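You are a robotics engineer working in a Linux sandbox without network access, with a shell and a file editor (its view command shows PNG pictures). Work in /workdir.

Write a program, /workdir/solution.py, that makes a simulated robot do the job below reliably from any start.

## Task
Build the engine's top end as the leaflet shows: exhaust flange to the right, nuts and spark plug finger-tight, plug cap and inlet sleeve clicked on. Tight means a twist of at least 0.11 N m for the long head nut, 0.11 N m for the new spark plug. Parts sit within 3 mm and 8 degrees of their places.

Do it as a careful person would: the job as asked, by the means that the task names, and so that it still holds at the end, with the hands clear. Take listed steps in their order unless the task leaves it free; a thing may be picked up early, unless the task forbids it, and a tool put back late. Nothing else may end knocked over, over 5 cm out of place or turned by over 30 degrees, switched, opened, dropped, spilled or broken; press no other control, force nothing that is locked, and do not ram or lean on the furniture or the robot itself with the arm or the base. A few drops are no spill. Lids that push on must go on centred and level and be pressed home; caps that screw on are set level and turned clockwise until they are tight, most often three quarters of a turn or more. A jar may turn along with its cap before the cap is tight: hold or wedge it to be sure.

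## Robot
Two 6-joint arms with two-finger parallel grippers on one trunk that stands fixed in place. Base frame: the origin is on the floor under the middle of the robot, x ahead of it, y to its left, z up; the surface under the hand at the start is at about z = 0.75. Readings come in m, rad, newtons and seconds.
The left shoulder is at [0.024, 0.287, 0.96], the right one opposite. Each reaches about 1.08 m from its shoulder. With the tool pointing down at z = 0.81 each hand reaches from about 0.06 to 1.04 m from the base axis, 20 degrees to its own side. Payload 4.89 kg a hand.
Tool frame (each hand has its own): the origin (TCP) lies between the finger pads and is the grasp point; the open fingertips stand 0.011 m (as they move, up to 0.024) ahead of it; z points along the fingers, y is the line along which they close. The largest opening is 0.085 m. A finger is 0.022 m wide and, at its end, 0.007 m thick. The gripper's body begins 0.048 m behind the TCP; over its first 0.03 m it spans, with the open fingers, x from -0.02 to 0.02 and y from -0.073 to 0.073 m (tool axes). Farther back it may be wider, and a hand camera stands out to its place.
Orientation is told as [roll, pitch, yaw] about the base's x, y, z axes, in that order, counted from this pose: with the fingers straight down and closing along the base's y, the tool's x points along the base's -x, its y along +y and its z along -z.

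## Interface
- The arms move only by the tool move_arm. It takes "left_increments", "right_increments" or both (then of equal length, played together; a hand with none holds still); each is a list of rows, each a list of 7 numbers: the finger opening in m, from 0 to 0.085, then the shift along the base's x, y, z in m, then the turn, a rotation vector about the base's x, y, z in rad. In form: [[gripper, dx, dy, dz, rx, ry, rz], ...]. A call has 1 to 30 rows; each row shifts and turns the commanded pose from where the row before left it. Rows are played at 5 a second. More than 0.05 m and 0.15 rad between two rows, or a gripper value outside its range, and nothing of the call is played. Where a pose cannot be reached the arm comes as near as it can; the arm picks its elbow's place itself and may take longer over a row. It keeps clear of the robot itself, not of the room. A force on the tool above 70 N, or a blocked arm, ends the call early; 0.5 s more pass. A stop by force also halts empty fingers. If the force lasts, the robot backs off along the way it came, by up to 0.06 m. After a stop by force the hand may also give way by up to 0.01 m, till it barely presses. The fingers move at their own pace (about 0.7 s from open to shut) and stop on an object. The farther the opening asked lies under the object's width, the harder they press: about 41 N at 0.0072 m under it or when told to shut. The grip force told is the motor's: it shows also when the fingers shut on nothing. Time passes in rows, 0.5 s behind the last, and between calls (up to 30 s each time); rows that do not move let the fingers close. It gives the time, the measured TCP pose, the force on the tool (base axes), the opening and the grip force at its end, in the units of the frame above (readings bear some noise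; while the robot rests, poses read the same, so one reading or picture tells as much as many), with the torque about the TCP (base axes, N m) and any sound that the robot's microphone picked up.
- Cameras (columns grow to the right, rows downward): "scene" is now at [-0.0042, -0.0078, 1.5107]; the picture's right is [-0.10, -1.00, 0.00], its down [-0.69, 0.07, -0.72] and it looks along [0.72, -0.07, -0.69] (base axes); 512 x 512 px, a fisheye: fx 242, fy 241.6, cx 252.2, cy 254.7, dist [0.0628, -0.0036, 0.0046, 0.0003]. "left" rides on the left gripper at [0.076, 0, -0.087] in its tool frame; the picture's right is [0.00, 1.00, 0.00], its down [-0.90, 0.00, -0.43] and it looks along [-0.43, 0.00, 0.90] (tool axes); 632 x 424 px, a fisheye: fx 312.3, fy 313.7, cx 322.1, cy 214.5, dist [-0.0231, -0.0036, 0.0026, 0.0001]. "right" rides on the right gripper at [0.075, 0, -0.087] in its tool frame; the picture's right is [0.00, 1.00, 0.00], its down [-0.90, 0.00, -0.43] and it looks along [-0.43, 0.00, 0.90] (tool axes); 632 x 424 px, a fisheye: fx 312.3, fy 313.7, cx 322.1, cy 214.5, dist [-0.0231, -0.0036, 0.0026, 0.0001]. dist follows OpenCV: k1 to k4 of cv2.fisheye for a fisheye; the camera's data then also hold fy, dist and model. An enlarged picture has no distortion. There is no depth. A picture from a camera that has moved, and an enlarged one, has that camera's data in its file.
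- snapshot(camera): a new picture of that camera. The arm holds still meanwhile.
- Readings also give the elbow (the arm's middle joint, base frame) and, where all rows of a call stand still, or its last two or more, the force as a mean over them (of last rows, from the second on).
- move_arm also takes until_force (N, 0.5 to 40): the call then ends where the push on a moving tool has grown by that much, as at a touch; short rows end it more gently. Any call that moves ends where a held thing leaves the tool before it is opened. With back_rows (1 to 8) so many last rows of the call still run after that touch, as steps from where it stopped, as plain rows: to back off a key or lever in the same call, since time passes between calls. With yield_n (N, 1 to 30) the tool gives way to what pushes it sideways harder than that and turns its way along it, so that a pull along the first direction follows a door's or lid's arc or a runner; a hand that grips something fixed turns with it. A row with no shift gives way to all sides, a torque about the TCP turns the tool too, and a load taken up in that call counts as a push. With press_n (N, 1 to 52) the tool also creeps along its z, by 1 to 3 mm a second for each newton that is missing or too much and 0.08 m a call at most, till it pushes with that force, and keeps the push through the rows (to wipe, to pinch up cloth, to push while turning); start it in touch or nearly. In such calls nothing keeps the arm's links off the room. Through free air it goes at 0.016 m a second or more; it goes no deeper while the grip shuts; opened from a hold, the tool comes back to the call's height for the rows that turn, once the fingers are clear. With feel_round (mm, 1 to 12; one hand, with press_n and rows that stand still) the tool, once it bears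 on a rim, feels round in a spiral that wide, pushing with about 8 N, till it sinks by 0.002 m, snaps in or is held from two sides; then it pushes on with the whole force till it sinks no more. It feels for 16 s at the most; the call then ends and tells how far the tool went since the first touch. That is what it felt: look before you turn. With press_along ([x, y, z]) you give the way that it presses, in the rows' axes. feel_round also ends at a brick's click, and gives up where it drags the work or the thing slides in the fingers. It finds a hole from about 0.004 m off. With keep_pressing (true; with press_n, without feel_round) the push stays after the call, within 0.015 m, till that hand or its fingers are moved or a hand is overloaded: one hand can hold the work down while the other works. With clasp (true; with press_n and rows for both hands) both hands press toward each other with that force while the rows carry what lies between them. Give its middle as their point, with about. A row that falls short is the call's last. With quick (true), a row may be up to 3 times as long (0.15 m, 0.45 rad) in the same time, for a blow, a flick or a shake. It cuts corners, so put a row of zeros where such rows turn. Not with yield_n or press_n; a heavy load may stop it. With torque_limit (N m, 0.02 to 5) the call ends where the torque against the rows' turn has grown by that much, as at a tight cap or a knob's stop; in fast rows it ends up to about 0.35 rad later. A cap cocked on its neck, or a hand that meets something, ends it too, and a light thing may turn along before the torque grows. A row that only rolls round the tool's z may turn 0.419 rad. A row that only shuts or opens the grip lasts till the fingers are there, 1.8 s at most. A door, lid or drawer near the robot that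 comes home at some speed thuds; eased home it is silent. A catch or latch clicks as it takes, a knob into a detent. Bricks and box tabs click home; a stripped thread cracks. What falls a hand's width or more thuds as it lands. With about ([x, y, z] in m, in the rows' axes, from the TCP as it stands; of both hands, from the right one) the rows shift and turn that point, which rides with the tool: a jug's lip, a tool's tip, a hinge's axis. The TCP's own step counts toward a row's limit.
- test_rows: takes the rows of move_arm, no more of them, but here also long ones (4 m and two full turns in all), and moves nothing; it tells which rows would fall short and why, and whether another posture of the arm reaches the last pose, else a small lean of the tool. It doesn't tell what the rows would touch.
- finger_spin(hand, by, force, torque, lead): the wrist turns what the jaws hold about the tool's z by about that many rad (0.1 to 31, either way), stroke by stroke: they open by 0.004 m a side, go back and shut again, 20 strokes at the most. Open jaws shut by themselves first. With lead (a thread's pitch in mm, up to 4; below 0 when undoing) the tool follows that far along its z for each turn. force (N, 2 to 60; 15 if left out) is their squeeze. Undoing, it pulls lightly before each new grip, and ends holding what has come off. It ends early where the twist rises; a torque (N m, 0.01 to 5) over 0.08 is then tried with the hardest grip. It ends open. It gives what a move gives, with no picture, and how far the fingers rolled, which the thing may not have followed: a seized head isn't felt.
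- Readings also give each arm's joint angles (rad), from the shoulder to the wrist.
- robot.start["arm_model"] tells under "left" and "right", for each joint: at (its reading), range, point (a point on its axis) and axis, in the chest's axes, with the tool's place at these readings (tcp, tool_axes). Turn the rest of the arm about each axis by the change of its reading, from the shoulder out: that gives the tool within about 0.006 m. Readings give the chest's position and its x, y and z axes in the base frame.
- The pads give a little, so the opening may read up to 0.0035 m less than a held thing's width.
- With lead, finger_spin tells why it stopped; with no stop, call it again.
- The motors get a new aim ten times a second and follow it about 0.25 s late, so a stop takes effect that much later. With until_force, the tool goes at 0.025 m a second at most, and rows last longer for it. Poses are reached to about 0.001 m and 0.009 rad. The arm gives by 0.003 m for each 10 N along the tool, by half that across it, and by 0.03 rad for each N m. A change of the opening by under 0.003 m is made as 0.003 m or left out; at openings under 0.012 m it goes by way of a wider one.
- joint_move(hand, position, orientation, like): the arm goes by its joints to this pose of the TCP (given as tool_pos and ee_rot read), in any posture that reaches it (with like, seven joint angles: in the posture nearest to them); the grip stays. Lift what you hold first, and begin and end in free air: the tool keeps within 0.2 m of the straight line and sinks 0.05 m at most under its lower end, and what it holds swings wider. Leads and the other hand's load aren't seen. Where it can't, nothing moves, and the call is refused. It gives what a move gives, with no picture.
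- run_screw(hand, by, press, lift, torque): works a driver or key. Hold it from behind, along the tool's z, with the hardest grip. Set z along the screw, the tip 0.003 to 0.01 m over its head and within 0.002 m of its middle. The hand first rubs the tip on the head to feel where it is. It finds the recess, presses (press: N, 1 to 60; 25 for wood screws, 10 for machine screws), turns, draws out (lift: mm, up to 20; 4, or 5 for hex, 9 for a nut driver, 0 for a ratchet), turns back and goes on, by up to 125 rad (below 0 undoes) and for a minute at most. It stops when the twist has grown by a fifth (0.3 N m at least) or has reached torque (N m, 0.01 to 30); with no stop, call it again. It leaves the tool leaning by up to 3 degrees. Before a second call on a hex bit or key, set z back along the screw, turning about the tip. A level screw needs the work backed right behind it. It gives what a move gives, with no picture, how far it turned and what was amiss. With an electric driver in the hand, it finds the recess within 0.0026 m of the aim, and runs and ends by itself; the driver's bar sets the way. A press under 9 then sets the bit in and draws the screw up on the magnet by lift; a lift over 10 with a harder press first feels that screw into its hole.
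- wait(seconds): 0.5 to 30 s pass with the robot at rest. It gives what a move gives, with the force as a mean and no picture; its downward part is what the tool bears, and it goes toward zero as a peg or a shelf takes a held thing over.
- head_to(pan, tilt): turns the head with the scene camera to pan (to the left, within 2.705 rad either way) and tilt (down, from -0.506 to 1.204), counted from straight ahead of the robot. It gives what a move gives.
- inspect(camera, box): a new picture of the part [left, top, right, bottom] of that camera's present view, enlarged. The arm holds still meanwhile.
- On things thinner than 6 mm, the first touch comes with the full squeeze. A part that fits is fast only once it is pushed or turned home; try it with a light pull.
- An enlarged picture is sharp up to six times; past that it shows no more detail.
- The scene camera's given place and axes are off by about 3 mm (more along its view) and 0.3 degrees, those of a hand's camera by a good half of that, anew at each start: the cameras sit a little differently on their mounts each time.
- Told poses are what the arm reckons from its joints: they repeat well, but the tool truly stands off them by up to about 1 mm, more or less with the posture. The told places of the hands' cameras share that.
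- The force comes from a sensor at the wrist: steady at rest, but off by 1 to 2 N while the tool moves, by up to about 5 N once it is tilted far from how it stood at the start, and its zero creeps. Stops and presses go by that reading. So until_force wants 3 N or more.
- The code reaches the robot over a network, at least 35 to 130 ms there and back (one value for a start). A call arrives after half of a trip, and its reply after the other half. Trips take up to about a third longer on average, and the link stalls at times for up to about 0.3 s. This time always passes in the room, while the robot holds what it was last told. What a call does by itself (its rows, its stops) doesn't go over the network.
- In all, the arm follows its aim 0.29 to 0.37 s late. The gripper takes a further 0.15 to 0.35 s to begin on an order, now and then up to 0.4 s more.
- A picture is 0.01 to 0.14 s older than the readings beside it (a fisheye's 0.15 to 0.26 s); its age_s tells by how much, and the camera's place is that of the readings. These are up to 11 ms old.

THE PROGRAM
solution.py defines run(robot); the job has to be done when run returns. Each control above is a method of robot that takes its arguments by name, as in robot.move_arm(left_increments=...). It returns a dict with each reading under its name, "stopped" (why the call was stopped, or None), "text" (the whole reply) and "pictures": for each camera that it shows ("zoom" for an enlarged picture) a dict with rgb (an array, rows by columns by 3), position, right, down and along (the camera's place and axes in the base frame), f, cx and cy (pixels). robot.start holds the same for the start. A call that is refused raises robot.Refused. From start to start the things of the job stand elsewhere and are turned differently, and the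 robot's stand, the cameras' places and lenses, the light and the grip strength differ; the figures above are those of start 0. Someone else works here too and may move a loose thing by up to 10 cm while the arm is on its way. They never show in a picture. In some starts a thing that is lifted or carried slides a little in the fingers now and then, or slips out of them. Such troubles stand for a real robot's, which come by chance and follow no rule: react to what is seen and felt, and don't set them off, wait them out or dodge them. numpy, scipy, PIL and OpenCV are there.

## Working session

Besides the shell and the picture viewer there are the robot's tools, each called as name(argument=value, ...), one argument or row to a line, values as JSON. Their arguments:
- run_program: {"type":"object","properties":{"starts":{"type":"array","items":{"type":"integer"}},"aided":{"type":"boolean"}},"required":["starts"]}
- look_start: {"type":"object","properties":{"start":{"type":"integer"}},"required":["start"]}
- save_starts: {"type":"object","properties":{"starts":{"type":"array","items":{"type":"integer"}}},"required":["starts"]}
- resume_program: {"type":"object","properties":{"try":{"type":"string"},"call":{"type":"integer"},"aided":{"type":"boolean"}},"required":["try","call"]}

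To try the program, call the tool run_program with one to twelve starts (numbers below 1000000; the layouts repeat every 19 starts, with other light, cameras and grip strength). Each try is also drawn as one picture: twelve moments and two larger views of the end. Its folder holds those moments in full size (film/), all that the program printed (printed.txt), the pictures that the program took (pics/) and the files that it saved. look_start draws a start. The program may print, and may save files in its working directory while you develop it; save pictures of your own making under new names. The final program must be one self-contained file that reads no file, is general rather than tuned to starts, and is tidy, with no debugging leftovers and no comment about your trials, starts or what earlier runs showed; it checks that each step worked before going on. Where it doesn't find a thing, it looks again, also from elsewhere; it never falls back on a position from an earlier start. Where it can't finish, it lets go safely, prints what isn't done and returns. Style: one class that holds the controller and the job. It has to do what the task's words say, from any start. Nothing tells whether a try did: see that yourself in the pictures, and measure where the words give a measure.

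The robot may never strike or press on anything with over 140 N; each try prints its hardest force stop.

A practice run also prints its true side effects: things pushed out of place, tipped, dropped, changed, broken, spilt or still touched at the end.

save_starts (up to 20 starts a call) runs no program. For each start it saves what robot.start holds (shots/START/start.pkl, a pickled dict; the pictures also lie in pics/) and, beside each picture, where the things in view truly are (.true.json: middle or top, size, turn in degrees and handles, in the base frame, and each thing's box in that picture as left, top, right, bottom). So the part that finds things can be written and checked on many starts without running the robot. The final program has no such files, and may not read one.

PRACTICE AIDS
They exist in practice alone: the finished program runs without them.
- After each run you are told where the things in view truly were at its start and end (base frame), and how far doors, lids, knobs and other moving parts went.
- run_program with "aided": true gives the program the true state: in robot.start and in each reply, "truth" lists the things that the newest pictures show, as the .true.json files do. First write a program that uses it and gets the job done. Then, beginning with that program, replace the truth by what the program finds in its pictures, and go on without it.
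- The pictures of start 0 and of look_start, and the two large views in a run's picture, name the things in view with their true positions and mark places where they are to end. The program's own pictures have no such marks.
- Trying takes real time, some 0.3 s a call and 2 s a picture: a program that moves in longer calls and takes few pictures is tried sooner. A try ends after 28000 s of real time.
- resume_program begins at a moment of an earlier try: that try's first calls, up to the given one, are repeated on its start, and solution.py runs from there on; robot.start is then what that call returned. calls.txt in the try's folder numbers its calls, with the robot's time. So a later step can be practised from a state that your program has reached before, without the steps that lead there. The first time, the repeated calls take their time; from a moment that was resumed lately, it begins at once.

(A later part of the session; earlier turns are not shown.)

```bash
cd /workdir; cat src/d_control.py src/e1_station.py
```

```text
class TopEndBuilder:
    """Drives the two arms and does the job."""

    def __init__(self, robot):
        self.robot = robot
        self.reading = robot.start
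        self.arms = {hand: self.read_arm(hand) for hand in HANDS}
        self.engine = self.sheet = None
        self.fixtures = []
        self.loose = []
        self.fitted = []
        self.mishaps = []
        self.last_seen = None
        self.delivered = self.snapped = False

    # ------------------------------------------------------------ readings and arm geometry

    def read_arm(self, hand):
        model = self.reading["arm_model"][hand]
        point, across = np.array(model["point"]), np.array(model["axis"][1])
        wrist = point[5] + np.array(model["axis"][5]) * ((point[6] - point[5]) @ model["axis"][5])
        picture = self.reading["pictures"][hand]
        view = make_view(picture)
        return SimpleNamespace(
            base=point[0] + self.reading["chest position"], side=(point[0] - point[5]) @ across,
            upper=np.linalg.norm(np.cross(point[3] - point[0], across)),
            fore=np.linalg.norm(np.cross(point[4] - point[3], across)),
            knuckle=np.linalg.norm(wrist - point[5]), length=np.linalg.norm(wrist - model["tcp"]),
            aim=self.tool(hand), opening=WIDE_OPEN, span=0.0, held=None, engine=None,
            lens=view, mount=inverse(self.tool(hand)) @ view.pose, correction=frame())

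    def tool(self, hand):
        axes = Rotation.from_euler("xyz", self.reading[hand + "_ee_rot"]).as_matrix() @ np.diag([-1.0, 1.0, -1.0])
        return frame(self.reading[hand + "_tool_pos"], axes)

    def gap(self, hand):
        return self.reading[hand + "_finger_gap"]

    def force(self, hand):
        return np.array(self.reading[hand + "_force"])

    def is_squeezing(self, hand):
        return self.reading[hand + "_finger_force"] > 0.8

    def wrist_axes(self, hand, position, along):
        """The wrist's middle, the elbow's axis and the axis about which the tool swings."""
        arm = self.arms[hand]
        wrist = position - arm.length * along
        out = wrist[:2] - arm.base[:2]
        bearing = np.arctan2(out[1], out[0]) + np.arcsin(np.clip(arm.side / np.linalg.norm(out), -1, 1))
        across = heading(bearing + np.pi / 2)
        return wrist, across, unit(np.cross(along, across))

    def roll(self, hand, pose):
        """The turn of the last joint at a tool pose."""
        _, _, hinge = self.wrist_axes(hand, pose[:3, 3], pose[:3, 2])
        return float(np.arctan2(-pose[:3, 1] @ hinge, -pose[:3, 0] @ hinge))

    def rolled(self, hand, position, along, roll):
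        """The tool pose with this place, direction and turn of the last joint."""
        _, _, hinge = self.wrist_axes(hand, position, along)
        x = turn(-along * roll) @ -hinge
        return frame(position, np.column_stack([x, np.cross(along, x), along]))

    def spare_reach(self, hand, pose):
        """How much farther the arm could stretch at a tool pose."""
        arm = self.arms[hand]
        wrist, across, hinge = self.wrist_axes(hand, pose[:3, 3], pose[:3, 2])
        return arm.upper + arm.fore - np.linalg.norm(wrist - arm.knuckle * hinge + arm.side * across - arm.base)

    def pulled_in(self, hand, pose, spare=0.015):
        """The pose, shifted towards the arm's base as far as it takes to reach it."""
        inward = unit((self.arms[hand].base - pose[:3, 3]) * [1, 1, 0])
        for _ in range(60):
            if self.spare_reach(hand, pose) >= spare:
                break
            pose = shifted(pose, 5 * MM * inward)
        return pose

    def arm_balls(self, hand, pose):
        """Wrist and forearm as balls in the base frame; None where the pose is out of reach."""
        arm = self.arms[hand]
        wrist, across, hinge = self.wrist_axes(hand, pose[:3, 3], pose[:3, 2])
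        knuckle = wrist - arm.knuckle * hinge
        end = knuckle + arm.side * across
        span = np.linalg.norm(end - arm.base)
        awkward = pose[2, 2] > -0.25 or abs(pose[:3, 2] @ across) > 0.9 or pose[:3, 2] @ np.cross(across, UP) < -0.62
        if awkward or not 0.2 < span < arm.upper + arm.fore - 0.003 or abs(self.roll(hand, pose)) > ROLL_LIMIT:
            return None
        reach = (end - arm.base) / span
        foot = (span ** 2 + arm.upper ** 2 - arm.fore ** 2) / (2 * span)
        elbow = arm.base + foot * reach + np.sqrt(arm.upper ** 2 - foot ** 2) * np.cross(reach, across)
        return np.array([[*wrist, 0.058], [*knuckle, 0.07], [*(knuckle + end) / 2, 0.06],
                         *[[*(end + share * (elbow - end)), 0.075] for share in (0, 0.15, 0.3, 0.5, 0.75, 1)]])

    def rooms(self, hand, pose, boxes, opening=None):
        """How far the arm, and how far the hand with its load, keep from the boxes; -1 if out of reach."""
        arm, limbs = self.arms[hand], self.arm_balls(hand, pose)
        if limbs is None:
            return np.full(2, -1.0)
        balls = hand_balls(arm.opening if opening is None else opening)
        if arm.held is not None and opening is None:
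            balls = np.vstack([balls, load_balls(arm.held)])
        gaps = clearances(np.vstack([limbs, np.column_stack([carry(pose, balls[:, :3]), balls[:, 3]])]), boxes)
        return np.array([gaps[:len(limbs)].min(), gaps[len(limbs):].min()])

    def room(self, hand, pose, boxes, opening=None):
        """The same for both together. With an opening given, the hand is taken to be empty."""
        return self.rooms(hand, pose, boxes, opening).min()

    # ------------------------------------------------------------ moving

    def play(self, hand, poses, **options):
        """Play tool poses as rows. Gives the reason if the arm was stopped early."""
        arm = self.arms[hand]
        for first in range(0, len(poses), 30):
            chain = [arm.aim, *poses[first:first + 30]]
            rows = [[arm.opening, *(b[:3, 3] - a[:3, 3]).tolist(), *turn_between(a[:3, :3], b[:3, :3]).tolist()]
                    for a, b in zip(chain, chain[1:])]
            self.reading = self.robot.move_arm(**{hand + "_increments": rows}, **options)
            arm.aim = chain[-1]
            self.snapped |= bool(re.search("heard:.*(snap|click)", self.reading["text"]))
            if self.reading["stopped"] or "press_n" in options:
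                arm.aim = self.tool(hand)
            if self.reading["stopped"]:
                return self.reading["stopped"]
        return None

    def path(self, hand, start, goal, pace=0.04):
        """Poses along a straight line, eased at both ends, with the last joint inside its range."""
        tip = swing(start[:3, 2], goal[:3, 2])
        first, last = self.roll(hand, start), self.roll(hand, goal)
        shift = goal[:3, 3] - start[:3, 3]
        count = int(max(1, 1.5 * np.linalg.norm(shift) / pace, 1.5 * (np.linalg.norm(tip) + abs(last - first)) / 0.14))
        while True:
            shares = np.linspace(0, 1, count + 2)[1:]
            poses = [self.rolled(hand, start[:3, 3] + s * shift, turn(s * tip) @ start[:3, 2], first + s * (last - first))
                     for s in shares ** 2 * (3 - 2 * shares)]
            if all(np.linalg.norm(turn_between(a[:3, :3], b[:3, :3])) < 0.148 for a, b in zip([start, *poses], poses)):
                return poses
            count += 1 + count // 8

    def glide(self, hand, *goals, pace=0.04):
        """Go through the goals in straight lines and come to rest."""
        arm = self.arms[hand]
        poses = [arm.aim]
        for goal in goals:
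            poses += self.path(hand, poses[-1], goal, pace)
        for _ in range(3):
            stopped = self.play(hand, poses[1:] + [poses[-1]])
            if stopped is None:
                return self.arrive(hand)
            if "left the tool" not in stopped or (arm.held is not None and not self.is_holding(hand)):
                break
            poses = [arm.aim, *poses[np.argmin([np.linalg.norm(pose - arm.aim) for pose in poses]):]]
        raise Setback(f"the {hand} arm {stopped}")

    def arrive(self, hand):
        """After a free move: give way if the hand bears on something, else take up what it has fallen short."""
        arm, push = self.arms[hand], self.force(hand)
        if np.linalg.norm(push) > PRESSING:
            self.play(hand, [shifted(arm.aim, (0.5 * MM * push + 5 * MM * unit(push)) * k / 4) for k in (1, 2, 3, 4, 4)])
            arm.aim = self.tool(hand)
            raise Setback(f"the {hand} hand has come up against something")
        if np.linalg.norm((self.tool(hand) - arm.aim)[:3, 3]) > 1.5 * MM and np.linalg.norm(push) < 3:
            arm.aim = frame(self.tool(hand)[:3, 3], arm.aim[:3, :3])

    def ways(self, hand, goal):
        """Lists of stops that lead to a goal, by rising cost: for height, and for taking a load near the bench's edge."""
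        arm = self.arms[hand]
        start, found = arm.aim, []

        def lack(pose):
            return max(EDGE_MARGIN - self.inside_edge((pose @ arm.held.grip)[:3, 3]), 0) if arm.held else 0

        for rise, spare, detour, inward in itertools.product(np.arange(0, 0.33, 0.025), (0.015, 0.09), (None, 0.0, 0.08), {0, lack(start)}):
            height = min(start[2, 3], goal[2, 3]) + rise
            raised = [self.pulled_in(hand, shifted(pose, [by, 0, height - pose[2, 3]]), spare) if height > pose[2, 3] + 0.003 else pose
                      for pose, by in ((start, inward), (goal, 0))]
            if detour is not None:
                raised.insert(1, self.pulled_in(hand, frame((raised[0] + raised[1])[:3, 3] / 2 - [detour, 0, 0], start[:3, :3]), spare))
            stops = [pose for pose, before in zip([*raised, goal], [start, *raised]) if pose is not before]
            found.append((rise + 25 * max(map(lack, stops[:-1]), default=0) ** 2, stops))
        return sorted(found, key=lambda way: way[0])

    def route(self, hand, goal, berth):
        """The stops of the cheapest way to a goal that gives things a berth, or the most of it. None if none is clear."""
        start, boxes = self.arms[hand].aim, self.obstacles()
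        places = np.array([start[:3, 3], goal[:3, 3]])
        ends = np.array([self.rooms(hand, pose, boxes) for pose in (start, goal)])
        if ends[1].min() < -1.5 * MM:
            return None

        def lack(pose):
            if np.allclose(pose, start, atol=0.008):
                return np.zeros(2)
            wanted = (np.maximum(ends, -0.01) + 0.3 * np.linalg.norm(pose[:3, 3] - places, axis=1)[:, None]).min(0)
            rooms = self.rooms(hand, pose, boxes)
            return np.where(rooms > np.minimum(ends.min(0) - 2 * MM, 0), np.minimum(wanted, [BERTH, berth]) - 2 * MM - rooms, np.inf)

        best = np.inf, None
        for cost, stops in itertools.takewhile(lambda way: way[0] < best[0], self.ways(hand, goal)):
            worst = np.zeros(2)
            for pose in (pose for a, b in zip([start, *stops], stops) for pose in self.path(hand, a, b, 0.02)):
                if cost + worst ** 2 @ LACK_COSTS >= best[0]:
                    break
                worst = np.maximum(worst, lack(pose))
            if cost + worst ** 2 @ LACK_COSTS < best[0]:
                best = cost + worst ** 2 @ LACK_COSTS, stops
        return best[1]

    def travel(self, hand, goal, berth=BERTH):
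        stops = self.route(hand, goal, berth)
        if stops is None:
            raise Setback(f"no clear way for the {hand} hand")
        self.glide(hand, *stops, pace=0.045 if self.arms[hand].held is None else 0.03)

    def settle(self, hand, goal):
        """Reach a pose closely. The arm ignores very small steps, so each correction comes from above."""
        arm = self.arms[hand]
        self.glide(hand, goal, pace=0.015)
        for _ in range(3):
            miss = goal[:3, 3] - self.tool(hand)[:3, 3]
            twist = turn_between(self.tool(hand)[:3, :3], goal[:3, :3])
            if np.linalg.norm(miss[:2]) < 0.3 * MM and abs(miss[2]) < 0.6 * MM and np.linalg.norm(twist) < 0.005:
                return
            arm.aim = frame(goal[:3, 3] - 0.8 * miss, turn(-0.8 * twist) @ goal[:3, :3])
            self.play(hand, [shifted(goal, 3 * MM * UP), goal, goal])

    def feel(self, hand, by, force, step=2 * MM):
        """Shift the tool until the push on it grows by force. Tells whether it was stopped."""
        start, count = self.arms[hand].aim, int(np.ceil(np.linalg.norm(by) / step))
        return self.play(hand, [shifted(start, np.asarray(by) * k / count) for k in range(1, count + 1)], until_force=force) is not None

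    def set_jaws(self, hand, opening):
        arm = self.arms[hand]
        arm.opening = float(np.clip(opening, 0, WIDE_OPEN))
        for _ in range(3):
            if self.play(hand, [arm.aim] * 3) is None:
                break

    def parking(self, hand):
        return downward([0.42, 0.8 * self.arms[hand].base[1], BENCH_HEIGHT + 0.33], np.pi)

    def is_parked(self, hand):
        return np.allclose(self.arms[hand].aim, self.parking(hand), atol=0.01)

    def park(self, hand):
        if not self.is_parked(hand):
            self.travel(hand, self.parking(hand))

    def take_over(self, hand):
        """Clear the bench for one hand by parking the other."""
        self.park(HANDS[1 - HANDS.index(hand)])

    # ------------------------------------------------------------ taking pictures

    def camera(self, hand, pose):
        """The hand's camera as it would be at a tool pose."""
        arm = self.arms[hand]
        return SimpleNamespace(**{**vars(arm.lens), "pose": pose @ arm.mount @ arm.correction})

    def look(self, hand, point, radius):
        """An enlarged picture of the surroundings of a point, from where the hand stands."""
        arm, tool = self.arms[hand], self.tool(hand)
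        lens = self.camera(hand, tool)
        middle = project(lens, point)
        half = max(lens.focal[0] * np.arctan(radius / np.linalg.norm(point - lens.pose[:3, 3])), 45)
        size = np.array(lens.image.shape[1::-1])
        low = np.clip(middle - half, 0, size - 60)
        high = np.clip(middle + half, low + 60, size)
        view = make_view(self.robot.inspect(camera=hand, box=[int(v) for v in (*low, *high)])["pictures"]["zoom"])
        told = frame(view.pose[:3, 3], (tool @ arm.mount)[:3, :3])
        view.lens, view.tool = told @ arm.correction, told @ inverse(arm.mount)
        view.pose = view.lens @ inverse(told) @ view.pose
        view.fingers = finger_boxes(view.tool, self.gap(hand))
        return view

    def viewpoint(self, hand, point, distance, slant=0.15, side=None):
        """A tool pose from which the camera sees a point freely, about slant off the vertical.

        side is the wished heading from the point to the camera.
        """
        arm, boxes = self.arms[hand], self.obstacles()
        tall = [b for b in boxes if box_distances(point[None], [b])[0, 0] > 0.02]
        wish = yaw_of(arm.aim) if side is None else side
        options = itertools.product(wish + np.radians([0, 30, -30, 60, -60, 90, -90, 135, -135, 180]),
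                                    slant + np.array([0, 0.2, 0.4]), (0, -0.25, 0.25, 0.5), (1, 1.3))
        costs = lambda o: abs(o[0] - wish) * (0.15 if side is None else 0.6) + 2 * (o[1] - slant) + abs(o[2]) + o[3]
        for yaw, off, lean, farther in sorted(options, key=costs):
            if not -0.02 < off - lean < 0.56:
                continue
            eye = point + distance * farther * (np.cos(off) * UP + np.sin(off) * heading(yaw))
            pose = downward((0, 0, 0), yaw, lean)
            pose = shifted(pose, eye - (pose @ arm.mount)[:3, 3])
            sight = point + np.outer(np.linspace(0.05, 1, 20), eye - point)
            if self.room(hand, pose, boxes) > 0.015 and box_distances(sight, tall).min() > 0.008:
                return pose
        return None

    def look_from_above(self, hand, point, radius, distance, slant=0.15, side=None):
        pose = self.viewpoint(hand, point, distance, slant, side)
        if pose is None:
            return None
        self.take_over(hand)
        self.travel(hand, pose)
        return self.look(hand, point, radius)

    # ------------------------------------------------------------ the bench and the engine

    def obstacles(self, but=None):
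        """Everything that a hand has to keep clear of, as boxes; the first is the bench."""
        parts = [part for part in self.loose + self.fitted if part is not getattr(but, "was", but)]
        return [*self.fixtures, *solids(ENGINE, self.engine), *[b for part in parts for b in solids(part.kind, part.pose)]]

    def inside_edge(self, points):
        """How far points lie behind the bench's front edge."""
        return carry(inverse(self.engine), points)[..., 0] - BENCH[0][0] * MM

    def overviews(self):
        """The head camera's pictures: an enlarged one that leaves out the dark floor and so is well exposed, and the whole."""
        view = make_view(self.robot.snapshot(camera="scene")["pictures"]["scene"])
        (left, _), (right, bottom) = np.sort(project(view, [(0.6, y, BENCH_HEIGHT) for y in (-0.36, 0.3)]), axis=0)
        part = np.clip([left, bottom - (right - left), right, bottom], 0, len(view.image) - 1)
        return make_view(self.robot.inspect(camera="scene", box=part.astype(int).tolist())["pictures"]["zoom"]), view

    def find_station(self):
        """Find the engine and the leaflet with the head's camera, and map the workplace round them."""
        for pan, tilt in [(None, None), (0, 0.75), (0.3, 0.75), (-0.3, 0.75), (0, 0.55)]:
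            if pan is not None:
                for hand in HANDS:
                    self.glide(hand, self.parking(hand))
                self.robot.head_to(pan=pan, tilt=tilt)
            for view in self.overviews():
                engines = matches(plan_of(view, np.array([0.8, 0, BENCH_HEIGHT]), 0.6, 4 * MM), ENGINE_LOOK, 0.4, 4)
                if not engines or engines[0][0] < 0.3:
                    continue
                engine = engines[0][1]
                sheets = matches(plan_of(view, carry(engine, [0.22, 0, 0]), 0.6, 4 * MM), SHEET_LOOK, 0.22, 4)
                if sheets and sheets[0][0] > 0.24:
                    self.sheet = shifted(sheets[0][1], -engine[:3, 3])
                    return self.move_map(engine)
        raise Unfinished("the engine and its leaflet are not in sight")

    def move_map(self, engine):
        self.engine = engine
        self.fixtures = [box(engine, *corners) for corners in [BENCH, *HOLDERS, *WALLS]] + solids(SHEET, shifted(self.sheet, engine[:3, 3]))

    def vantage(self, hand, roll):
        """A tool pose over the engine with this turn of the wrist, drawn back until it is clear."""
        for back in np.arange(0, 0.1, 0.01):
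            pose = self.pulled_in(hand, self.rolled(hand, carry(self.engine, [-back, 0, 0.225]), -UP, roll))
            if self.room(hand, pose, self.obstacles()) > 0.025:
                break
        return pose

    def calibrate(self, hand):
        """Measure the engine and the mount of the hand's camera together.

        Views of the engine at several turns of the wrist give the camera's tilt, and a view of
        the fingers gives its place.
        """
        arm = self.arms[hand]
        self.take_over(hand)
        arm.opening = 0.055
        views = []
        for roll in (-2.1, 0, 2.1):
            self.travel(hand, self.vantage(hand, roll))
            views.append(self.look(hand, carry(self.engine, [-0.01, 0, 0.09]), 0.125))
        fingers = self.look(hand, self.tool(hand)[:3, 3], 0.048)
        strips = placed(fingers.tool, finger_edges(self.gap(hand)))
        found = matches(plan_of(views[1], self.engine[:3, 3], 0.2, 1.5 * MM), ENGINE_LOOK, 0.03, 1)
        engine, correction = found[0][1] if found else self.engine, frame()
        for reaches in ((8, 5, 3, 2), (3, 3, 2, 1.5, 1, 0.7, 0.5, 0.5)):
            rough = reaches[0] > 3
            seen = [seen_edges(ENGINE, engine, view) for view in views]
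            seen = [edges[edges[:, 2] < 5 * MM] if rough else edges for edges in seen]

            def changed(values):
                return correction @ frame(values[:3], turn(values[3:6])), nudged(engine, values[6:12], np.eye(3), engine[:3, 3])

            def scene(values):
                mount, pose = changed(values)
                pairs = [(view, placed(shifted(pose, offset), edges))
                         for view, edges, offset in zip(views, seen, values[12:].reshape(-1, 3))]
                return [(remounted(view, mount), edges) for view, edges in pairs + [(fingers, strips)] * (not rough)]

            spread = [0.002] * 3 + [0.005] * 3 + [0.005] * 3 + [0.001, 0.001, 0.01] + [1e-6 if rough else 0.001] * 3 * len(views)
            values, quality = fit_edges(scene, spread, reaches, sweep=False)
            correction, engine = changed(values)
        arm.correction = arm.correction @ correction
        arm.engine = upright(carry(engine, [0, 0, 0.12]) - 0.12 * UP, yaw_of(engine))
        return quality
```

```bash
cd /workdir; cat src/e2_survey.py src/f_plan.py src/g_handle.py
```

```text
    # ------------------------------------------------------------ keeping track of the loose parts

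    def parts_of(self, sort):
        return [part for part in self.loose if part.kind is sort]

    def still_loose(self, sort):
        return sort.count - sum(part.kind is sort for part in self.fitted)

    def rested(self, pattern, pose, eye):
        """A sighted pose, raised along the line of sight onto what lies under it; None if it cannot be there."""
        middle = middle_of(pattern.kind, pose)
        under = (middle * [1, 1, 0] + (self.engine[2, 3] + MM) * UP)[None]
        if pattern.holder:
            return pose if box_distances(under, [box(self.engine, *pattern.holder)])[0, 0] < 2 * MM else None
        bases = self.fixtures + solids(ENGINE, self.engine)
        on_rack = is_large(pattern.kind) and box_distances(under, [box(self.engine, *GASKET_RACK)])[0, 0] < 2 * MM
        if box_distances(under - 2 * MM * UP, bases[:1])[0, 0] > 0 or (on_rack and pattern.kind.height < 5 * MM):
            return None
        level = max([b[0][2] + b[2][2] - self.engine[2, 3] for b, gap in zip(bases, box_distances(under, bases)[0]) if gap < 0], default=0)
        return shifted(pose, (eye - middle) * level / (eye - middle)[2]) if level < 5 * MM else None

    def screens(self, view, large):
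        """The boxes that may hide a large or a small part in a picture."""
        parts = self.fitted + [part for part in self.loose if is_large(part.kind) and not large]
        return (self.fixtures[1 + len(HOLDERS):] + solids(ENGINE, self.engine)[1:] + view.fingers
                + [b for part in parts for b in solids(part.kind, part.pose)])

    def take_stock(self, view, centre, reach, sought=(), lenience=1.0):
        """Bring the list of loose parts up to date with a picture. The kinds sought may lie any way."""
        eye, centre = view.pose[:3, 3], np.array([*centre[:2], self.engine[2, 3]])
        for large in (True, False):
            screens, seen = self.screens(view, large), []
            plan = plan_of(view, centre, reach + (0.08 if large else 0.04), (2 if large else 0.8) * MM)
            blank_out(plan, screens)

            def in_plain_sight(part, margin):
                middle = middle_of(part.kind, part.pose)
                rim = middle + ring(margin * part.kind.radius, count=8)[:, :3]
                return (is_large(part.kind) == large and abs(middle - centre)[:2].max() < reach + 0.01 * (1 - margin)
                        and in_picture(view, rim).all() and not hidden(rim, eye, screens).any())

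            for pattern in PART_LOOKS:
                sort = pattern.kind
                wanted = pattern.usual or sort in sought or any(part.pattern is pattern for part in self.loose)
                if not wanted or not self.still_loose(sort) or is_large(sort) != large:
                    continue
                for score, pose in matches(plan, pattern, reach, self.still_loose(sort) + 1):
                    part = sighting(sort, self.rested(pattern, pose, eye), eye, pattern, score / pattern.fair)
                    if part.score > (lenience if sort in sought else 1) and part.pose is not None and in_plain_sight(part, 0.5):
                        seen.append(part)
            self.loose = distinct(seen + [part for part in self.loose if not in_plain_sight(part, 1.3)])

    def hands_for(self, point):
        """The hands, the one on the point's side first."""
        return HANDS if point[1] > 0.04 else HANDS[::-1]

    def survey(self, sought, near, effort):
        """Look over the bench, beginning near a point, until all parts of the kinds sought are known.

        With more effort the views come from other sides and fainter matches count.
        """
        aims = carry(self.engine, [(x - 0.02 * effort, y + 0.05 * (effort % 2), 0) for x in (-0.08, 0.1 + 0.04 * effort)
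                                   for y in (0.33, 0.17, -0.06, -0.26, -0.46)]).tolist()
        aims += [[*near[:2], self.engine[2, 3]]] * (len(sought) == 1)
        while aims and any(sum(part.score > 1 for part in self.parts_of(sort)) < self.still_loose(sort) for sort in sought):
            aims.sort(key=lambda aim: np.linalg.norm(np.subtract(aim, near)) + 0.2 * ((aim[1] > 0.04) != (near[1] > 0.04)))
            near = np.array(aims.pop(0))
            for hand in self.hands_for(near):
                self.arms[hand].opening = WIDE_OPEN
                view = self.look_from_above(hand, near, 0.17, 0.35, 0.22, np.pi + [0, 0, 1.3, -1.3][effort % 4])
                if view is not None:
                    self.take_stock(view, near, 0.14, sought if effort else (), 0.75 if effort > 1 else 1)
                    break

    # ------------------------------------------------------------ choosing hand and grip

    def station_cost(self, hand, tool, opening, rise, boxes):
        """How awkward it is to work at a tool pose and come to it from rise above; inf if it cannot be done."""
        raised = shifted(tool, rise * UP)
        if self.room(hand, tool, boxes[:1], opening) < -MM or self.room(hand, raised, boxes, opening) < 2 * MM:
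            return np.inf
        room = self.room(hand, tool, boxes[1:], opening)
        if room < -0.5 * MM:
            return np.inf
        spare = min(self.spare_reach(hand, tool), self.spare_reach(hand, raised))
        return (0.5 * np.exp(-room / (6 * MM)) + 0.6 * np.exp(-spare / 0.015)
                + 0.03 * abs(self.roll(hand, tool)) + 0.5 * max(abs(self.roll(hand, tool)) - 2.5, 0))

    def picks(self, part):
        """The ways to take hold of a part. A grip that has failed twice on it as it lies is left out while there are others."""
        sort, boxes, found = part.kind, self.obstacles(but=part), []
        failed = [move.grip for move in self.mishaps if np.allclose(move.part.pose, part.pose, atol=0.05)]
        for hand, grip in itertools.product(HANDS, sort.grips if is_upright(part.pose) else sort.side_grips):
            rises = [(pose, self.headroom(pose @ grip.tool, grip.width)) for pose in likenesses(sort, part.pose)]
            spare = min(sort.spare, grip.spare)
            grasps = [(pose, shifted(pose @ grip.tool, rise * UP), rise / spare) for pose, rise in rises if rise < spare]
            for play in (PICK_PLAY, PICK_PLAY / 2):
                costs = [(self.station_cost(hand, grasp, grip.width + play, 0.03, boxes) + 2 * shallow
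                          + 2 * max(angle_between(grasp[:3, 2], -UP) - 0.6, 0), pose, grasp) for pose, grasp, shallow in grasps]
                cost, start, grasp = min(costs, key=lambda pick: pick[0], default=(np.inf, None, None))
                if cost < np.inf and self.room(hand, grasp, boxes[1:], grip.width) > -0.5 * MM:
                    cost += grip.cost + 0.3 * (play < PICK_PLAY) + 0.3 * (self.arms[hand].base[1] * (start - self.engine)[1, 3] < 0)
                    cost += 0.3 * (len(failed) + sum(move.grip is grip and move.hand == hand for move in self.mishaps))
                    found.append(SimpleNamespace(cost=cost, part=part, hand=hand, grip=grip, start=start, opening=grip.width + play))
                    break
        return [pick for pick in found if sum(pick.grip is grip for grip in failed) < 2] or found

    def moves(self, picks, goals, rise):
        """The ways to bring a part, taken in one of these ways, to one of the goal poses; the easiest first."""
        boxes, found = self.obstacles(but=picks[0].part) if picks else [], []
        for pick, goal in itertools.product(picks, goals):
            cost = self.station_cost(pick.hand, goal @ pick.grip.tool, pick.grip.width + RELEASE_PLAY, rise, boxes)
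            if cost < np.inf:
                found.append(SimpleNamespace(**{**vars(pick), "cost": pick.cost + cost}, goal=goal, fits=False))
        return sorted(found, key=lambda move: move.cost)

    def headroom(self, tool, width):
        """How much a grasp has to be raised to keep the fingertips off the bench and the boards on it."""
        tips = carry(inverse(self.engine) @ tool, [[x, side * (width / 2 + out), tip_reach(width)] for x in np.linspace(-0.011, 0.011, 5)
                                                   for side in (-1, 1) for out in (0, PICK_PLAY / 2 + 7 * MM)])
        low, high = np.array(BOARDS).transpose(1, 0, 2) * MM
        over = ((tips[:, None] > low - MM) & (tips[:, None] < high + MM))[..., :2].all(-1)
        return max(((over * high[:, 2]).max(1) + 0.3 * MM - tips[:, 2]).max(), 0)

    def fitting_move(self, part, seat):
        """The easiest way to take a part straight to its seat, or None. At full stretch a nut may lean a little."""
        picks = self.picks(part) if is_upright(part.pose) else []
        for lean in (0, 0.02, 0.04)[:1 + 2 * (seat.finish == "screw")]:
            place = shifted(self.engine @ seat.pose, seat.let_go * UP)
            goals = [frame(place[:3, 3], turn([0, -lean, 0]) @ pose[:3, :3]) for pose in likenesses(part.kind, place)]
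            for move in self.moves(picks, goals, seat.entry - seat.let_go + 6 * MM):
                move.fits = True
                return move
        return None

    def free_spots(self, part):
        """Places on the bench with room round them and well inside its edge, the handiest first."""
        spots = carry(self.engine, [(x, y, 0) for x in np.arange(-0.15, 0.13, 0.02) for y in np.arange(-0.46, 0.26, 0.02)])
        inside = self.inside_edge(spots) - part.kind.high[0]
        room = box_distances(spots + 2 * MM * UP, self.obstacles(but=part)[1:]).min(1) - part.kind.high[0] * 1.3
        way = sum(np.linalg.norm(spots - pose[:3, 3], axis=1) for pose in (part.pose, self.engine))
        order = np.argsort(0.5 * way + 0.3 * inside - 5 * np.minimum(room, 0.045) - 4 * np.minimum(inside, 0.07))
        chosen = []
        for spot in spots[order][(room[order] > 0.012) & (inside[order] > 0.01)]:
            if all(np.linalg.norm(spot - other) > 0.05 for other in chosen):
                chosen.append(spot)
        return chosen[:14]

    def staging_move(self, part, seat, lay=True):
        """A way to set a part down so that it can be taken to its seat from there, or None."""
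        sort, picks, yaws = part.kind, self.picks(part), degrees(0, 360, 15)
        spots = self.free_spots(part) if picks else []
        for spot in spots:
            for move in self.moves(picks, [upright(spot, yaw) for yaw in yaws], 0.03)[:1 + 20 * (sort.period > 2)]:
                if self.fitting_move(SimpleNamespace(kind=sort, pose=move.goal, was=getattr(part, "was", part)), seat):
                    return move
        for spot in spots[:5] if lay and not is_upright(part.pose) else []:
            goals = [lying(spot + sort.lies_at * UP - heading(yaw) * sort.height / 2, yaw) for yaw in yaws[::2]]
            for move in self.moves(picks, goals, 0.03)[:3]:
                if self.staging_move(SimpleNamespace(kind=sort, pose=move.goal, was=part), seat, False):
                    return move
        return None

    def next_move(self, parts, seat):
        """The best next move with one of these parts on the way to a seat, or None."""
        direct = [move for move in (self.fitting_move(part, seat) for part in parts) if move]
        if direct:
            return min(direct, key=lambda move: move.cost)
        parts = sorted(parts, key=lambda part: min([pick.cost for pick in self.picks(part)], default=np.inf))
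        for lay, part in itertools.product((False, True), parts):
            move = self.staging_move(part, seat, lay)
            if move:
                return move
        return None

    def clearing_move(self, parts):
        """A move that takes away a close neighbour of one of these parts, or None."""
        gaps = [(box_distances(middle_of(part.kind, part.pose)[None], solids(other.kind, other.pose)).min() - part.kind.radius, other)
                for part in parts for other in self.loose if other.kind is not part.kind and other.kind.height > 5 * MM]
        for gap, other in sorted(gaps, key=lambda pair: pair[0])[:3]:
            move = gap < 0.035 and self.staging_move(other, seat_for(other.kind))
            if move:
                return move
        return None

    # ------------------------------------------------------------ picking up and setting down

    def look_at(self, hand, sort, pose):
        return self.look(hand, middle_of(sort, pose), max(1.25 * sort.radius, 0.025))

    def measure(self, sort, pose, views, slack):
        """Where a part rests, from close pictures, and how well that suits them."""
        if is_lying(pose):
            sway = 0.07 * (sort is PLUG)
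            return fit_part(sort, pose, views, [0.4 * MM, slack, slack, 2 * slack / sort.height, sway, sway], pose[:3, :3])
        twist = 0.04 * bool(sort.period)
        level = fit_part(sort, pose, views, [slack, slack, 0.5 * MM, 0, 0, twist])
        if (sort is WASHER or is_large(sort)) and (level[1] < GOOD_FIT or pose[2, 2] < 0.99):
            tilted = fit_part(sort, level[0], views, [slack, slack, 2.5 * MM, 0.1, 0.1, twist])
            if tilted[1] > level[1] + 0.15 * (pose[2, 2] >= 0.99):
                return tilted
        return level

    def make_out(self, sort, pose, view):
        """Like measure, for a part that has only been sighted: it may lie another way round, or lean."""
        fits = [self.measure(sort, way, [view], 1.2 * MM) for way in mistakable(sort, pose)]
        best = max(fits, key=lambda fit: fit[1])
        for way in leanings(sort, pose, view.pose[:3, 3]) if is_large(sort) and best[1] < GOOD_FIT else []:
            fit = fit_part(sort, way, [view], [2.5 * MM, 2.5 * MM, 3 * MM, 0.07, 0.07, 0.05])
            if fit[1] > max(best[1] + 0.05, GOOD_FIT):
                best = fit
            if best[1] > GOOD_FIT + 0.12:
                break
        return best

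    def revisit(self, hand, part, side=None):
        """Look again at a part and its neighbours. Gives the part as it is now, or None if it is not there."""
        sort, middle = part.kind, middle_of(part.kind, part.pose)
        self.arms[hand].opening = WIDE_OPEN
        view = self.look_from_above(hand, middle, 0.16, 0.27 + sort.height / 2, 0.15, side)
        if view is None:
            return part
        self.take_stock(view, middle, 0.12, [sort], 0.75)
        again = [other for other in self.parts_of(sort) if np.linalg.norm(middle_of(sort, other.pose) - middle) < 0.012]
        part = again[0] if again else part
        part.views = [self.look_at(hand, sort, part.pose)]
        pose, quality = self.make_out(sort, part.pose, part.views[0])
        self.loose = [other for other in self.loose if other is not part]
        if quality < (GOOD_FIT + 0.1 if not again else SEATED_FIT if part.score < 1 else 0):
            return None
        self.loose.append(part)
        part.pose, margin = right_way_round(sort, pose if quality >= FAIR_FIT else part.pose, part.views[0])
        if margin < 0.2:
            raise Setback(f"it is unclear which way round the {sort.name} lies")
        return part

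    def lenience(self):
        """A factor that eases the checks on a pick as the attempts at one step add up."""
        return max(len(self.mishaps) / 2, 1)

    def pick(self, move):
        hand, grip, sort, pose = move.hand, move.grip, move.part.kind, move.start
        arm = self.arms[hand]
        self.take_over(hand)
        arm.opening = move.opening
        self.travel(hand, self.hover_over(pose @ grip.tool, sort, pose))
        view = self.look_at(hand, sort, pose)
        if sort is PLUG:
            pose, _ = self.measure(sort, pose, [*move.part.views, view], 1.5 * MM)
        pose, quality = self.measure(sort, pose, [view], 1.2 * MM)
        if quality < max(SEATED_FIT / self.lenience(), FAIR_FIT):
            raise Setback(f"the {sort.name} is not as it was seen")
        grasp = shifted(pose @ grip.tool, self.headroom(pose @ grip.tool, grip.width) * UP)
        flat = sort.height < 5 * MM and lowest_tip(grasp) > pose[2, 3] - MM
        self.glide(hand, self.hover_over(grasp, sort, pose, 3 * MM), pace=0.015)
        touched = self.feel(hand, (grasp - arm.aim)[:3, 3] - 4 * MM * flat * UP, 6, (1.5 if flat else 4) * MM)
        if touched and (self.tool(hand) - grasp)[2, 3] > 2 * MM:
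            raise Setback(f"a finger came down on something beside the {sort.name}")
        if touched and not flat:
            self.glide(hand, shifted(arm.aim, 0.9 * MM * UP))
        else:
            self.play(hand, [arm.aim] * 2)
        self.take_hold(hand, sort, pose, grip)
        self.loose = [part for part in self.loose if part is not move.part]
        self.glide(hand, shifted(arm.aim, 0.028 * UP), pace=0.012)
        self.check_grip(hand)

    def take_hold(self, hand, sort, pose, grip):
        self.arms[hand].span = grip.width
        self.set_jaws(hand, grip.width - sort.squeeze)
        if not self.is_squeezing(hand) or abs(self.gap(hand) - grip.width) > min(sort.misfit * self.lenience(), 8 * MM):
            raise Setback(f"the fingers did not close squarely on the {sort.name}")
        self.arms[hand].held = SimpleNamespace(kind=sort, home=pose, width=self.gap(hand), grip=inverse(self.tool(hand)) @ pose)

    def hover_over(self, grasp, sort, pose, margin=0.012):
        """The grasp pose, raised until the fingertips clear the part's top by a margin."""
        top = max(middle[2] + abs(axes[2]) @ half for middle, axes, half, _ in solids(sort, pose))
        way = pose[:3, 2] / pose[2, 2] if is_large(sort) else UP
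        return shifted(grasp, (top + margin - lowest_tip(grasp)) * way)

    def is_holding(self, hand):
        arm = self.arms[hand]
        return arm.held is not None and self.is_squeezing(hand) and self.gap(hand) > arm.held.width - 2.6 * MM

    def check_grip(self, hand, strict=True):
        """Measure how the held part sits in the fingers, allowing for more slip only if less does not explain it.

        A sleeve that is squashed out of round cannot be measured. Unless strict, a part that cannot be made out passes too.
        """
        held = self.arms[hand].held
        if not self.is_holding(hand):
            raise Setback(f"the {held.kind.name} has left the fingers")
        if held.kind is SLEEVE and self.gap(hand) < self.arms[hand].span - 2 * MM:
            return
        view = self.look_at(hand, held.kind, self.tool(hand) @ held.grip)
        spread = np.array([0.6, 0.7, 0.6, 30, 30, 10] if is_large(held.kind) else [0.6, 0.4, 0.6, 4, 20, 4]) * MM
        fits = []
        for looser in (1, 3, 8):
            slip = np.power(looser, [1, 0.5, 1, 0.5, 1, 1]) * spread
            pose, quality = fit_part(held.kind, view.tool @ held.grip, [view], slip, view.tool[:3, :3])
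            fits.append((quality - 0.06 * len(fits), pose))
            if quality > GOOD_FIT:
                break
        quality, pose = max(fits, key=lambda fit: fit[0])
        if quality >= FAIR_FIT:
            held.grip = inverse(view.tool) @ pose
        elif strict:
            raise Setback(f"the {held.kind.name} cannot be made out in the fingers")

    def holding_at(self, hand, pose, rise=0.0):
        """The tool pose that holds the part rise above a pose."""
        return shifted(pose, rise * UP) @ inverse(self.arms[hand].held.grip)

    def height_over(self, hand, pose):
        """How high the held part is above a pose."""
        return (self.tool(hand) @ self.arms[hand].held.grip - pose)[2, 3]

    def release(self, hand, play=RELEASE_PLAY):
        arm = self.arms[hand]
        self.set_jaws(hand, max(self.gap(hand), arm.span - 2 * MM) + play)
        arm.held, arm.span = None, 0.0

    def withdraw(self, hand, also=(), berth=9 * MM):
        """Raise the hand until it is clear of all that stands on the bench, and of the boxes given."""
        arm, boxes = self.arms[hand], [b for b in [*self.obstacles(), *also] if b[2][2] < 0.5]
        for rise in np.arange(0, 0.16, 0.004):
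            pose = self.pulled_in(hand, shifted(arm.aim, rise * UP), 0.003)
            if self.room(hand, pose, boxes) > berth:
                break
        self.glide(hand, pose, pace=0.015)

    def set_down(self, hand, pose, blind=False):
        """Set the held part down in a pose and let go. Blind, it is not looked at and felt down from higher up."""
        arm = self.arms[hand]
        sort, margin = arm.held.kind, 0.022 if blind else 5 * MM
        self.travel(hand, self.holding_at(hand, pose, 0.028), WIDE_BERTH if blind else BERTH)
        if not blind:
            self.check_grip(hand)
        self.glide(hand, self.holding_at(hand, pose, margin), pace=0.012)
        if self.feel(hand, -(margin + 8 * MM) * UP, 3, 1 * MM):
            self.glide(hand, shifted(arm.aim, 0.8 * MM * UP))
        elif not blind:
            raise Setback(f"the {sort.name} met no support")
        self.release(hand)
        self.loose.append(sighting(sort, pose, pose[:3, 3] + UP))
        self.glide(hand, self.hover_over(arm.aim, sort, pose), pace=0.015)

    def choose(self, seat):
        """The next move towards a seat. While there is none, look again, each time with more effort."""
        sort = seat.kind
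        for effort in range(5):
            move = self.next_move(self.parts_of(sort), seat) or (effort > 1 and self.clearing_move(self.parts_of(sort)))
            if move:
                return move
            for part in self.parts_of(sort):
                self.revisit(self.hands_for(part.pose[:3, 3])[0], part, np.pi + effort)
            if effort < 4:
                self.survey([sort], self.last_seen, effort)
        raise Unfinished(f"no {sort.name} can be {'taken' if self.parts_of(sort) else 'found'}")

    def fetch(self, seat):
        """Find a part for a seat, stand it up or shift it as needed, and take it. Gives the last move."""
        for _ in range(10):
            move = self.choose(seat)
            self.last_seen = move.part.pose[:3, 3]
            self.mishaps.append(move)
            part = self.revisit(move.hand, move.part, yaw_of(move.start @ move.grip.tool))
            self.mishaps.pop()
            move = part and (self.next_move([part], seat) if part.kind is seat.kind else self.staging_move(part, seat_for(part.kind)))
            if move is None:
                continue
            self.mishaps.append(move)
            self.pick(move)
            if move.fits:
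                return move
            self.set_down(move.hand, move.goal)
            self.mishaps.pop()
        raise Setback(f"the {seat.kind.name} has not come to stand ready")
```

```bash
cd /workdir; cat src/h_fit.py
```

```text
    # ------------------------------------------------------------ fitting

    def built_up(self, but=None):
        """The fitted parts that are tall enough to hide something, as boxes."""
        return [b for part in self.fitted if part.kind is not but and part.kind.height > 0.01 for b in solids(part.kind, part.pose)]

    def engine_in(self, view, hand, guide, screens=()):
        """The engine's frame, shifted to where a picture shows the guide: the engine or a part on it."""
        engine = self.arms[hand].engine
        start = engine if guide is ENGINE else engine @ inverse(self.engine) @ next(part.pose for part in self.fitted if part.kind is guide)
        pose, quality = fit_part(guide, start, [view], [0.7 * MM, 0.7 * MM, 0.2 * MM, 0, 0, 0.001 if guide is ENGINE else 0.02],
                                 screens=[*screens, *self.built_up(but=guide)])
        return shifted(engine, (pose - start)[:3, 3] * [1, 1, 0]) if quality >= FAIR_FIT else engine

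    def line_up(self, hand, seat, goal):
        """Hold the part just over the way into its seat. Gives the seat as this hand finds it."""
        arm, sort = self.arms[hand], seat.kind
        hover = self.pulled_in(hand, self.holding_at(hand, arm.engine @ goal, seat.entry + HOVER), 0.004)
        asides = [shifted(hover, 0.01 * UP + way * heading(yaw_of(hover) + side))
                  for way, side in ((-0.07, 0), (-0.085, 0.9), (-0.085, -0.9), (-0.1, 1.6), (-0.1, -1.6)) if is_large(sort)]
        asides = [pose for pose in asides if self.room(hand, pose, self.obstacles()) > 0.012]
        self.travel(hand, asides[0] if asides else hover)
        view = self.look(hand, carry(arm.engine @ goal, [0, 0, seat.entry]), 0.06 if is_large(sort) else 0.045)
        pose = self.engine_in(view, hand, seat.guide, solids(sort, view.tool @ arm.held.grip)) @ goal
        if asides:
            self.travel(hand, hover)
        self.check_grip(hand)
        ready = self.holding_at(hand, pose, seat.entry + 2.5 * MM)
        if -1 < self.room(hand, ready, self.obstacles(), arm.opening) < -1.5 * MM or angle_between(ready[:3, 2], hover[:3, 2]) > 0.35:
            raise Setback(f"the {sort.name} sits askew in the fingers")
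        self.settle(hand, ready)
        return pose

    def lower(self, hand, seat, pose):
        """Take the held part down into its seat, feeling round wherever it catches. Tells whether it went."""
        arm, height, slack = self.arms[hand], seat.free, (3 if is_large(seat.kind) else 1.5) * MM
        for _ in range(4):
            before = self.height_over(hand, pose)
            self.feel(hand, (height - before - seat.beyond) * UP, 5, 3 * MM if before - height > 0.012 else 1.5 * MM)
            if self.height_over(hand, pose) < height + slack:
                return True
            self.play(hand, [arm.aim] * 3, press_n=8, feel_round=3, press_along=[0, 0, -1])
            if self.height_over(hand, pose) < height + slack:
                return True
            if self.height_over(hand, pose) > before - 4 * MM:
                return False
        return False

    def insert(self, hand, seat, goal):
        """Bring the held part into its seat as far as it goes freely. Gives the seat as this hand finds it."""
        height = seat.free
        for _ in range(3):
            pose = self.line_up(hand, seat, goal)
            if self.lower(hand, seat, pose):
                if seat.let_go and self.height_over(hand, pose) < height - 1.5 * MM:
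                    self.feel(hand, (height - self.height_over(hand, pose)) * UP, 4)
                self.check_grip(hand, strict=False)
                if self.height_over(hand, pose) < height + 3 * MM:
                    return pose
            self.glide(hand, shifted(self.arms[hand].aim, (seat.entry + 6 * MM - self.height_over(hand, pose)) * UP), pace=0.012)
            self.check_grip(hand)
        raise Setback(f"the {seat.kind.name} does not go in")

    def screw_down(self, hand, seat, pose, grip):
        """Spin the part in the fingers until it is finger-tight. Tells whether it is."""
        arm, sort = self.arms[hand], seat.kind
        for _ in range(7):
            self.reading = self.robot.finger_spin(hand=hand, by=31, lead=THREAD_PITCH, torque=FINGER_TIGHT)
            arm.aim, arm.opening, arm.held = self.tool(hand), self.gap(hand), None
            if self.reading["stopped"]:
                twists = re.findall(r"([0-9.]+) N m", self.reading["stopped"])
                return "rose to the torque" in self.reading["stopped"] or any(float(twist) >= TIGHT_ENOUGH for twist in twists)
            expected = upright((arm.aim @ inverse(grip.tool))[:3, 3], yaw_of(arm.aim @ inverse(grip.tool)))
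            seen, quality = fit_part(sort, expected, [self.look_at(hand, sort, expected)], [0.5 * MM, 0.5 * MM, 2.5 * MM, 0, 0, 0.3])
            sunk = min((expected - seen)[2, 3], (expected - pose)[2, 3])
            if quality >= FAIR_FIT and sunk > MM:
                self.glide(hand, shifted(arm.aim, -sunk * UP))
        return False

    def finish(self, hand, seat, pose, grip):
        """Screw the part down if its step asks for that, let go and draw back. Tells whether it is fast."""
        self.delivered = True
        if seat.finish == "screw":
            fast = self.screw_down(hand, seat, pose, grip)
        else:
            fast = seat.finish == "set"
            self.release(hand, 0.02 if seat.kind is FOOT_GASKET else RELEASE_PLAY)
        self.withdraw(hand, solids(seat.kind, shifted(pose, (seat.entry if seat.finish != "set" else 0) * UP)))
        return fast

    def fit_in_seat(self, hand, seat, view):
        """The pose, in the engine's frame, of a part in or over its seat that suits a picture best, and how well."""
        sort = seat.kind
        engine = self.engine_in(view, hand, seat.guide, solids(sort, self.engine @ seat.pose))
        screens = [] if sort.height > 0.02 or seat.pose[2, 3] > 0.1 else solids(ENGINE, engine)[6:]
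        play = 1.2 * MM if is_large(sort) else 0.6 * MM
        fits = []
        for rise in [0, *np.arange(4 * MM, seat.entry + 4 * MM, 6 * MM)]:
            spread = [play, play, 2.2 * MM if rise else 0.7 * MM, 0.02, 0.02, 0.3 * (seat.finish == "screw") + 0.01]
            pose, quality = fit_part(sort, shifted(engine @ seat.pose, rise * UP), [view], spread, screens=screens)
            turned, margin = right_way_round(sort, pose, view)
            pose = turned if margin > 0.15 else pose
            if sort.hue:
                quality *= min(hue_share(sort, pose, engine, view) / 0.8, 1)
            fits.append((inverse(engine) @ pose, quality - 0.1 * (rise > 0) - 0.1 * (rise > max(seat.let_go, 0.014))))
            if quality > GOOD_FIT + 0.1:
                break
        return max(fits, key=lambda fit: fit[1])

    def find_in_seat(self, hand, seat):
        """Look at a seat, from further sides if in doubt. Gives the pose of the part in or over it, or None."""
        sort, place, fits = seat.kind, seat.pose[:3, 3], []
        outward = np.arctan2(place[1], place[0]) if place[:2].any() else np.pi
        self.arms[hand].opening = WIDE_OPEN
        for side in (0, 0.8, -0.8):
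            self.fitted.append(SimpleNamespace(kind=sort, pose=shifted(self.engine @ seat.pose, 0.012 * UP)))
            try:
                view = self.look_from_above(hand, carry(self.engine @ seat.pose, [0, 0, sort.height]), 0.075, 0.21, 0.45, outward + side)
            finally:
                self.fitted.pop()
            fits += [] if view is None else [self.fit_in_seat(hand, seat, view)]
            if fits and fits[-1][1] > GOOD_FIT:
                break
        pose, quality = max(fits, key=lambda fit: fit[1], default=(None, 0))
        return pose if quality > SEATED_FIT else None

    def touch(self, seat, place, rise, near):
        """Bring the fingertips down on a part that is at most rise above a place. Gives the hand that did."""
        boxes = self.obstacles()
        ways = [(self.station_cost(hand, pose @ poke.tool, poke.width, rise, boxes) + poke.cost
                 + 30 * np.linalg.norm((pose @ poke.tool - near)[:2, 3]), hand, poke, pose @ poke.tool)
                for hand in HANDS for pose in likenesses(seat.kind, self.engine @ place) for poke in seat.kind.pokes]
        cost, hand, poke, tool = min(ways, key=lambda way: way[0])
        if cost == np.inf:
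            raise Setback(f"the {seat.kind.name} cannot be pressed down")
        self.take_over(hand)
        self.arms[hand].opening = poke.width
        self.travel(hand, shifted(self.arms[hand].engine @ inverse(self.engine) @ tool, (rise + 0.012) * UP))
        self.feel(hand, -(rise + 0.017) * UP, 4, 2.5 * MM)
        return hand

    def press_down(self, seat, near):
        """Press one side of a gasket that hangs on the studs down. Gives the place pressed."""
        hand = self.touch(seat, seat.pose, seat.let_go, near)
        pressed = self.tool(hand)
        self.withdraw(hand)
        return pressed

    def click_on(self, seat, found):
        """Press a part harder and harder until it is heard to snap home. Tells whether it was."""
        hand = self.touch(seat, seat.pose, (found - seat.pose)[2, 3] + 3 * MM, self.engine @ seat.pose)
        arm = self.arms[hand]
        for force in (15, 28, 40, 52):
            self.play(hand, [arm.aim] * 5, press_n=force, press_along=[0, 0, -1])
            if self.snapped:
                break
        self.play(hand, [arm.aim] * 3, press_n=1, press_along=[0, 0, -1])
        self.withdraw(hand, solids(seat.kind, self.engine @ found))
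        return self.snapped

    def rework(self, seat, found):
        """Take hold again of a part that is not home yet and finish it. Tells whether it is then fast."""
        part = sighting(seat.kind, self.engine @ found, None)
        move = self.fitting_move(part, seat)
        if move is None:
            raise Setback(f"the {seat.kind.name} cannot be taken hold of again")
        hand, arm = move.hand, self.arms[move.hand]
        pose = arm.engine @ inverse(self.engine) @ move.start
        self.take_over(hand)
        arm.opening = move.opening
        self.travel(hand, self.hover_over(pose @ move.grip.tool, seat.kind, pose))
        if self.feel(hand, (pose @ move.grip.tool - arm.aim)[:3, 3], 6, 4 * MM):
            raise Setback(f"a finger came down on something beside the {seat.kind.name}")
        self.take_hold(hand, seat.kind, pose, move.grip)
        home = shifted(pose, (seat.pose - found)[2, 3] * UP)
        if seat.finish == "set":
            self.lower(hand, seat, home)
        return self.finish(hand, seat, home, move.grip)

    # ------------------------------------------------------------ the job

    def put_back(self, hand):
        """Take the held part back to where it came from or, failing that, lower it where it is."""
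        arm = self.arms[hand]
        for _ in range(2):
            try:
                self.withdraw(hand, berth=BERTH)
                self.check_grip(hand, strict=False)
                return self.set_down(hand, arm.held.home, blind=True)
            except Setback as trouble:
                print(f"While putting it back: {trouble}.")
                if not self.is_holding(hand):
                    return None
        return self.feel(hand, (self.engine - arm.aim)[2, 3] * UP, 4, 4 * MM)

    def recover(self, seat):
        """After a setback: put back what is still held, get both hands empty and clear, and look for what has fallen."""
        fallen = []
        for hand in HANDS:
            arm = self.arms[hand]
            if self.is_parked(hand):
                continue
            self.play(hand, [arm.aim] * 2)
            if self.is_holding(hand) and not self.delivered:
                self.put_back(hand)
            if arm.held is not None and not self.is_holding(hand):
                self.last_seen = (self.tool(hand) @ arm.held.grip)[:3, 3]
                self.delivered |= np.linalg.norm((self.last_seen - (self.engine @ seat.pose)[:3, 3])[:2]) < 5 * MM
                fallen.append(arm.held.kind)
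            self.release(hand)
            self.withdraw(hand)
        if fallen and not self.delivered:
            self.survey(fallen, self.last_seen, 1)

    def install(self, seat):
        """Carry out one step of the leaflet and see that it worked."""
        self.mishaps, self.delivered = [], False
        hand, fast, side, presses, upset = HANDS[0], False, self.engine, 0, False
        for _ in range(ATTEMPTS):
            try:
                if upset:
                    self.recover(seat)
                    upset = False
                if not self.delivered:
                    move = self.fetch(seat)
                    hand, side = move.hand, move.goal @ move.grip.tool
                    fast, presses, self.snapped = False, 0, False
                    goal = shifted(inverse(self.engine) @ move.goal, -seat.let_go * UP)
                    fast = self.finish(hand, seat, self.insert(hand, seat, goal), move.grip)
                found = self.find_in_seat(hand, seat)
                if found is not None and is_home(seat, found) and (fast or seat.finish == "set" or presses > 1):
                    self.fitted.append(SimpleNamespace(kind=seat.kind, pose=self.engine @ upright(seat.pose[:3, 3], yaw_of(found))))
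                    return
                if seat.kind is FOOT_GASKET:
                    side = self.engine @ upright((0, 0, 0), np.pi / 2) @ inverse(self.engine) @ self.press_down(seat, side)
                elif found is not None and seat.finish == "click":
                    fast, presses = self.click_on(seat, found), presses + 1
                elif found is not None:
                    fast = self.rework(seat, found)
                else:
                    self.delivered, self.last_seen = False, self.engine[:3, 3]
                    raise Setback(f"the {seat.kind.name} is not in its place")
            except (Setback, self.robot.Refused) as trouble:
                print(f"Trying again: {trouble}.")
                upset = True
        raise Unfinished(f"the {seat.kind.name} could not be fitted")

    def prepare(self):
        self.find_station()
        for hand in HANDS:
            if not any(self.calibrate(hand) > GOOD_FIT for _ in range(3)):
                raise Unfinished(f"the {hand} camera cannot make out the engine")
            self.move_map(self.arms[hand].engine)
        self.last_seen = carry(self.engine, [-0.08, -0.46, 0])
        for effort in range(2):
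            self.survey(KINDS, self.last_seen, effort)

    def stand_down(self):
        """End with both hands empty and clear of the work."""
        for attempt in range(3):
            try:
                if attempt or any(arm.held is not None for arm in self.arms.values()):
                    self.recover(LEAFLET[min(len(self.fitted), len(LEAFLET) - 1)])
                for hand in HANDS:
                    self.park(hand)
                return
            except (Setback, self.robot.Refused) as trouble:
                print(f"While drawing back: {trouble}.")

    def build(self):
        try:
            self.prepare()
            for seat in LEAFLET:
                self.install(seat)
        except (Setback, Unfinished, self.robot.Refused) as trouble:
            print(f"Stopped: {trouble}.")
        if self.engine is not None:
            self.stand_down()
        left = [seat.kind.name for seat in LEAFLET[len(self.fitted):]]
        print("Not done: " + ", ".join(left) + "." if left else "The top end is built.")


def run(robot):
    TopEndBuilder(robot).build()
```

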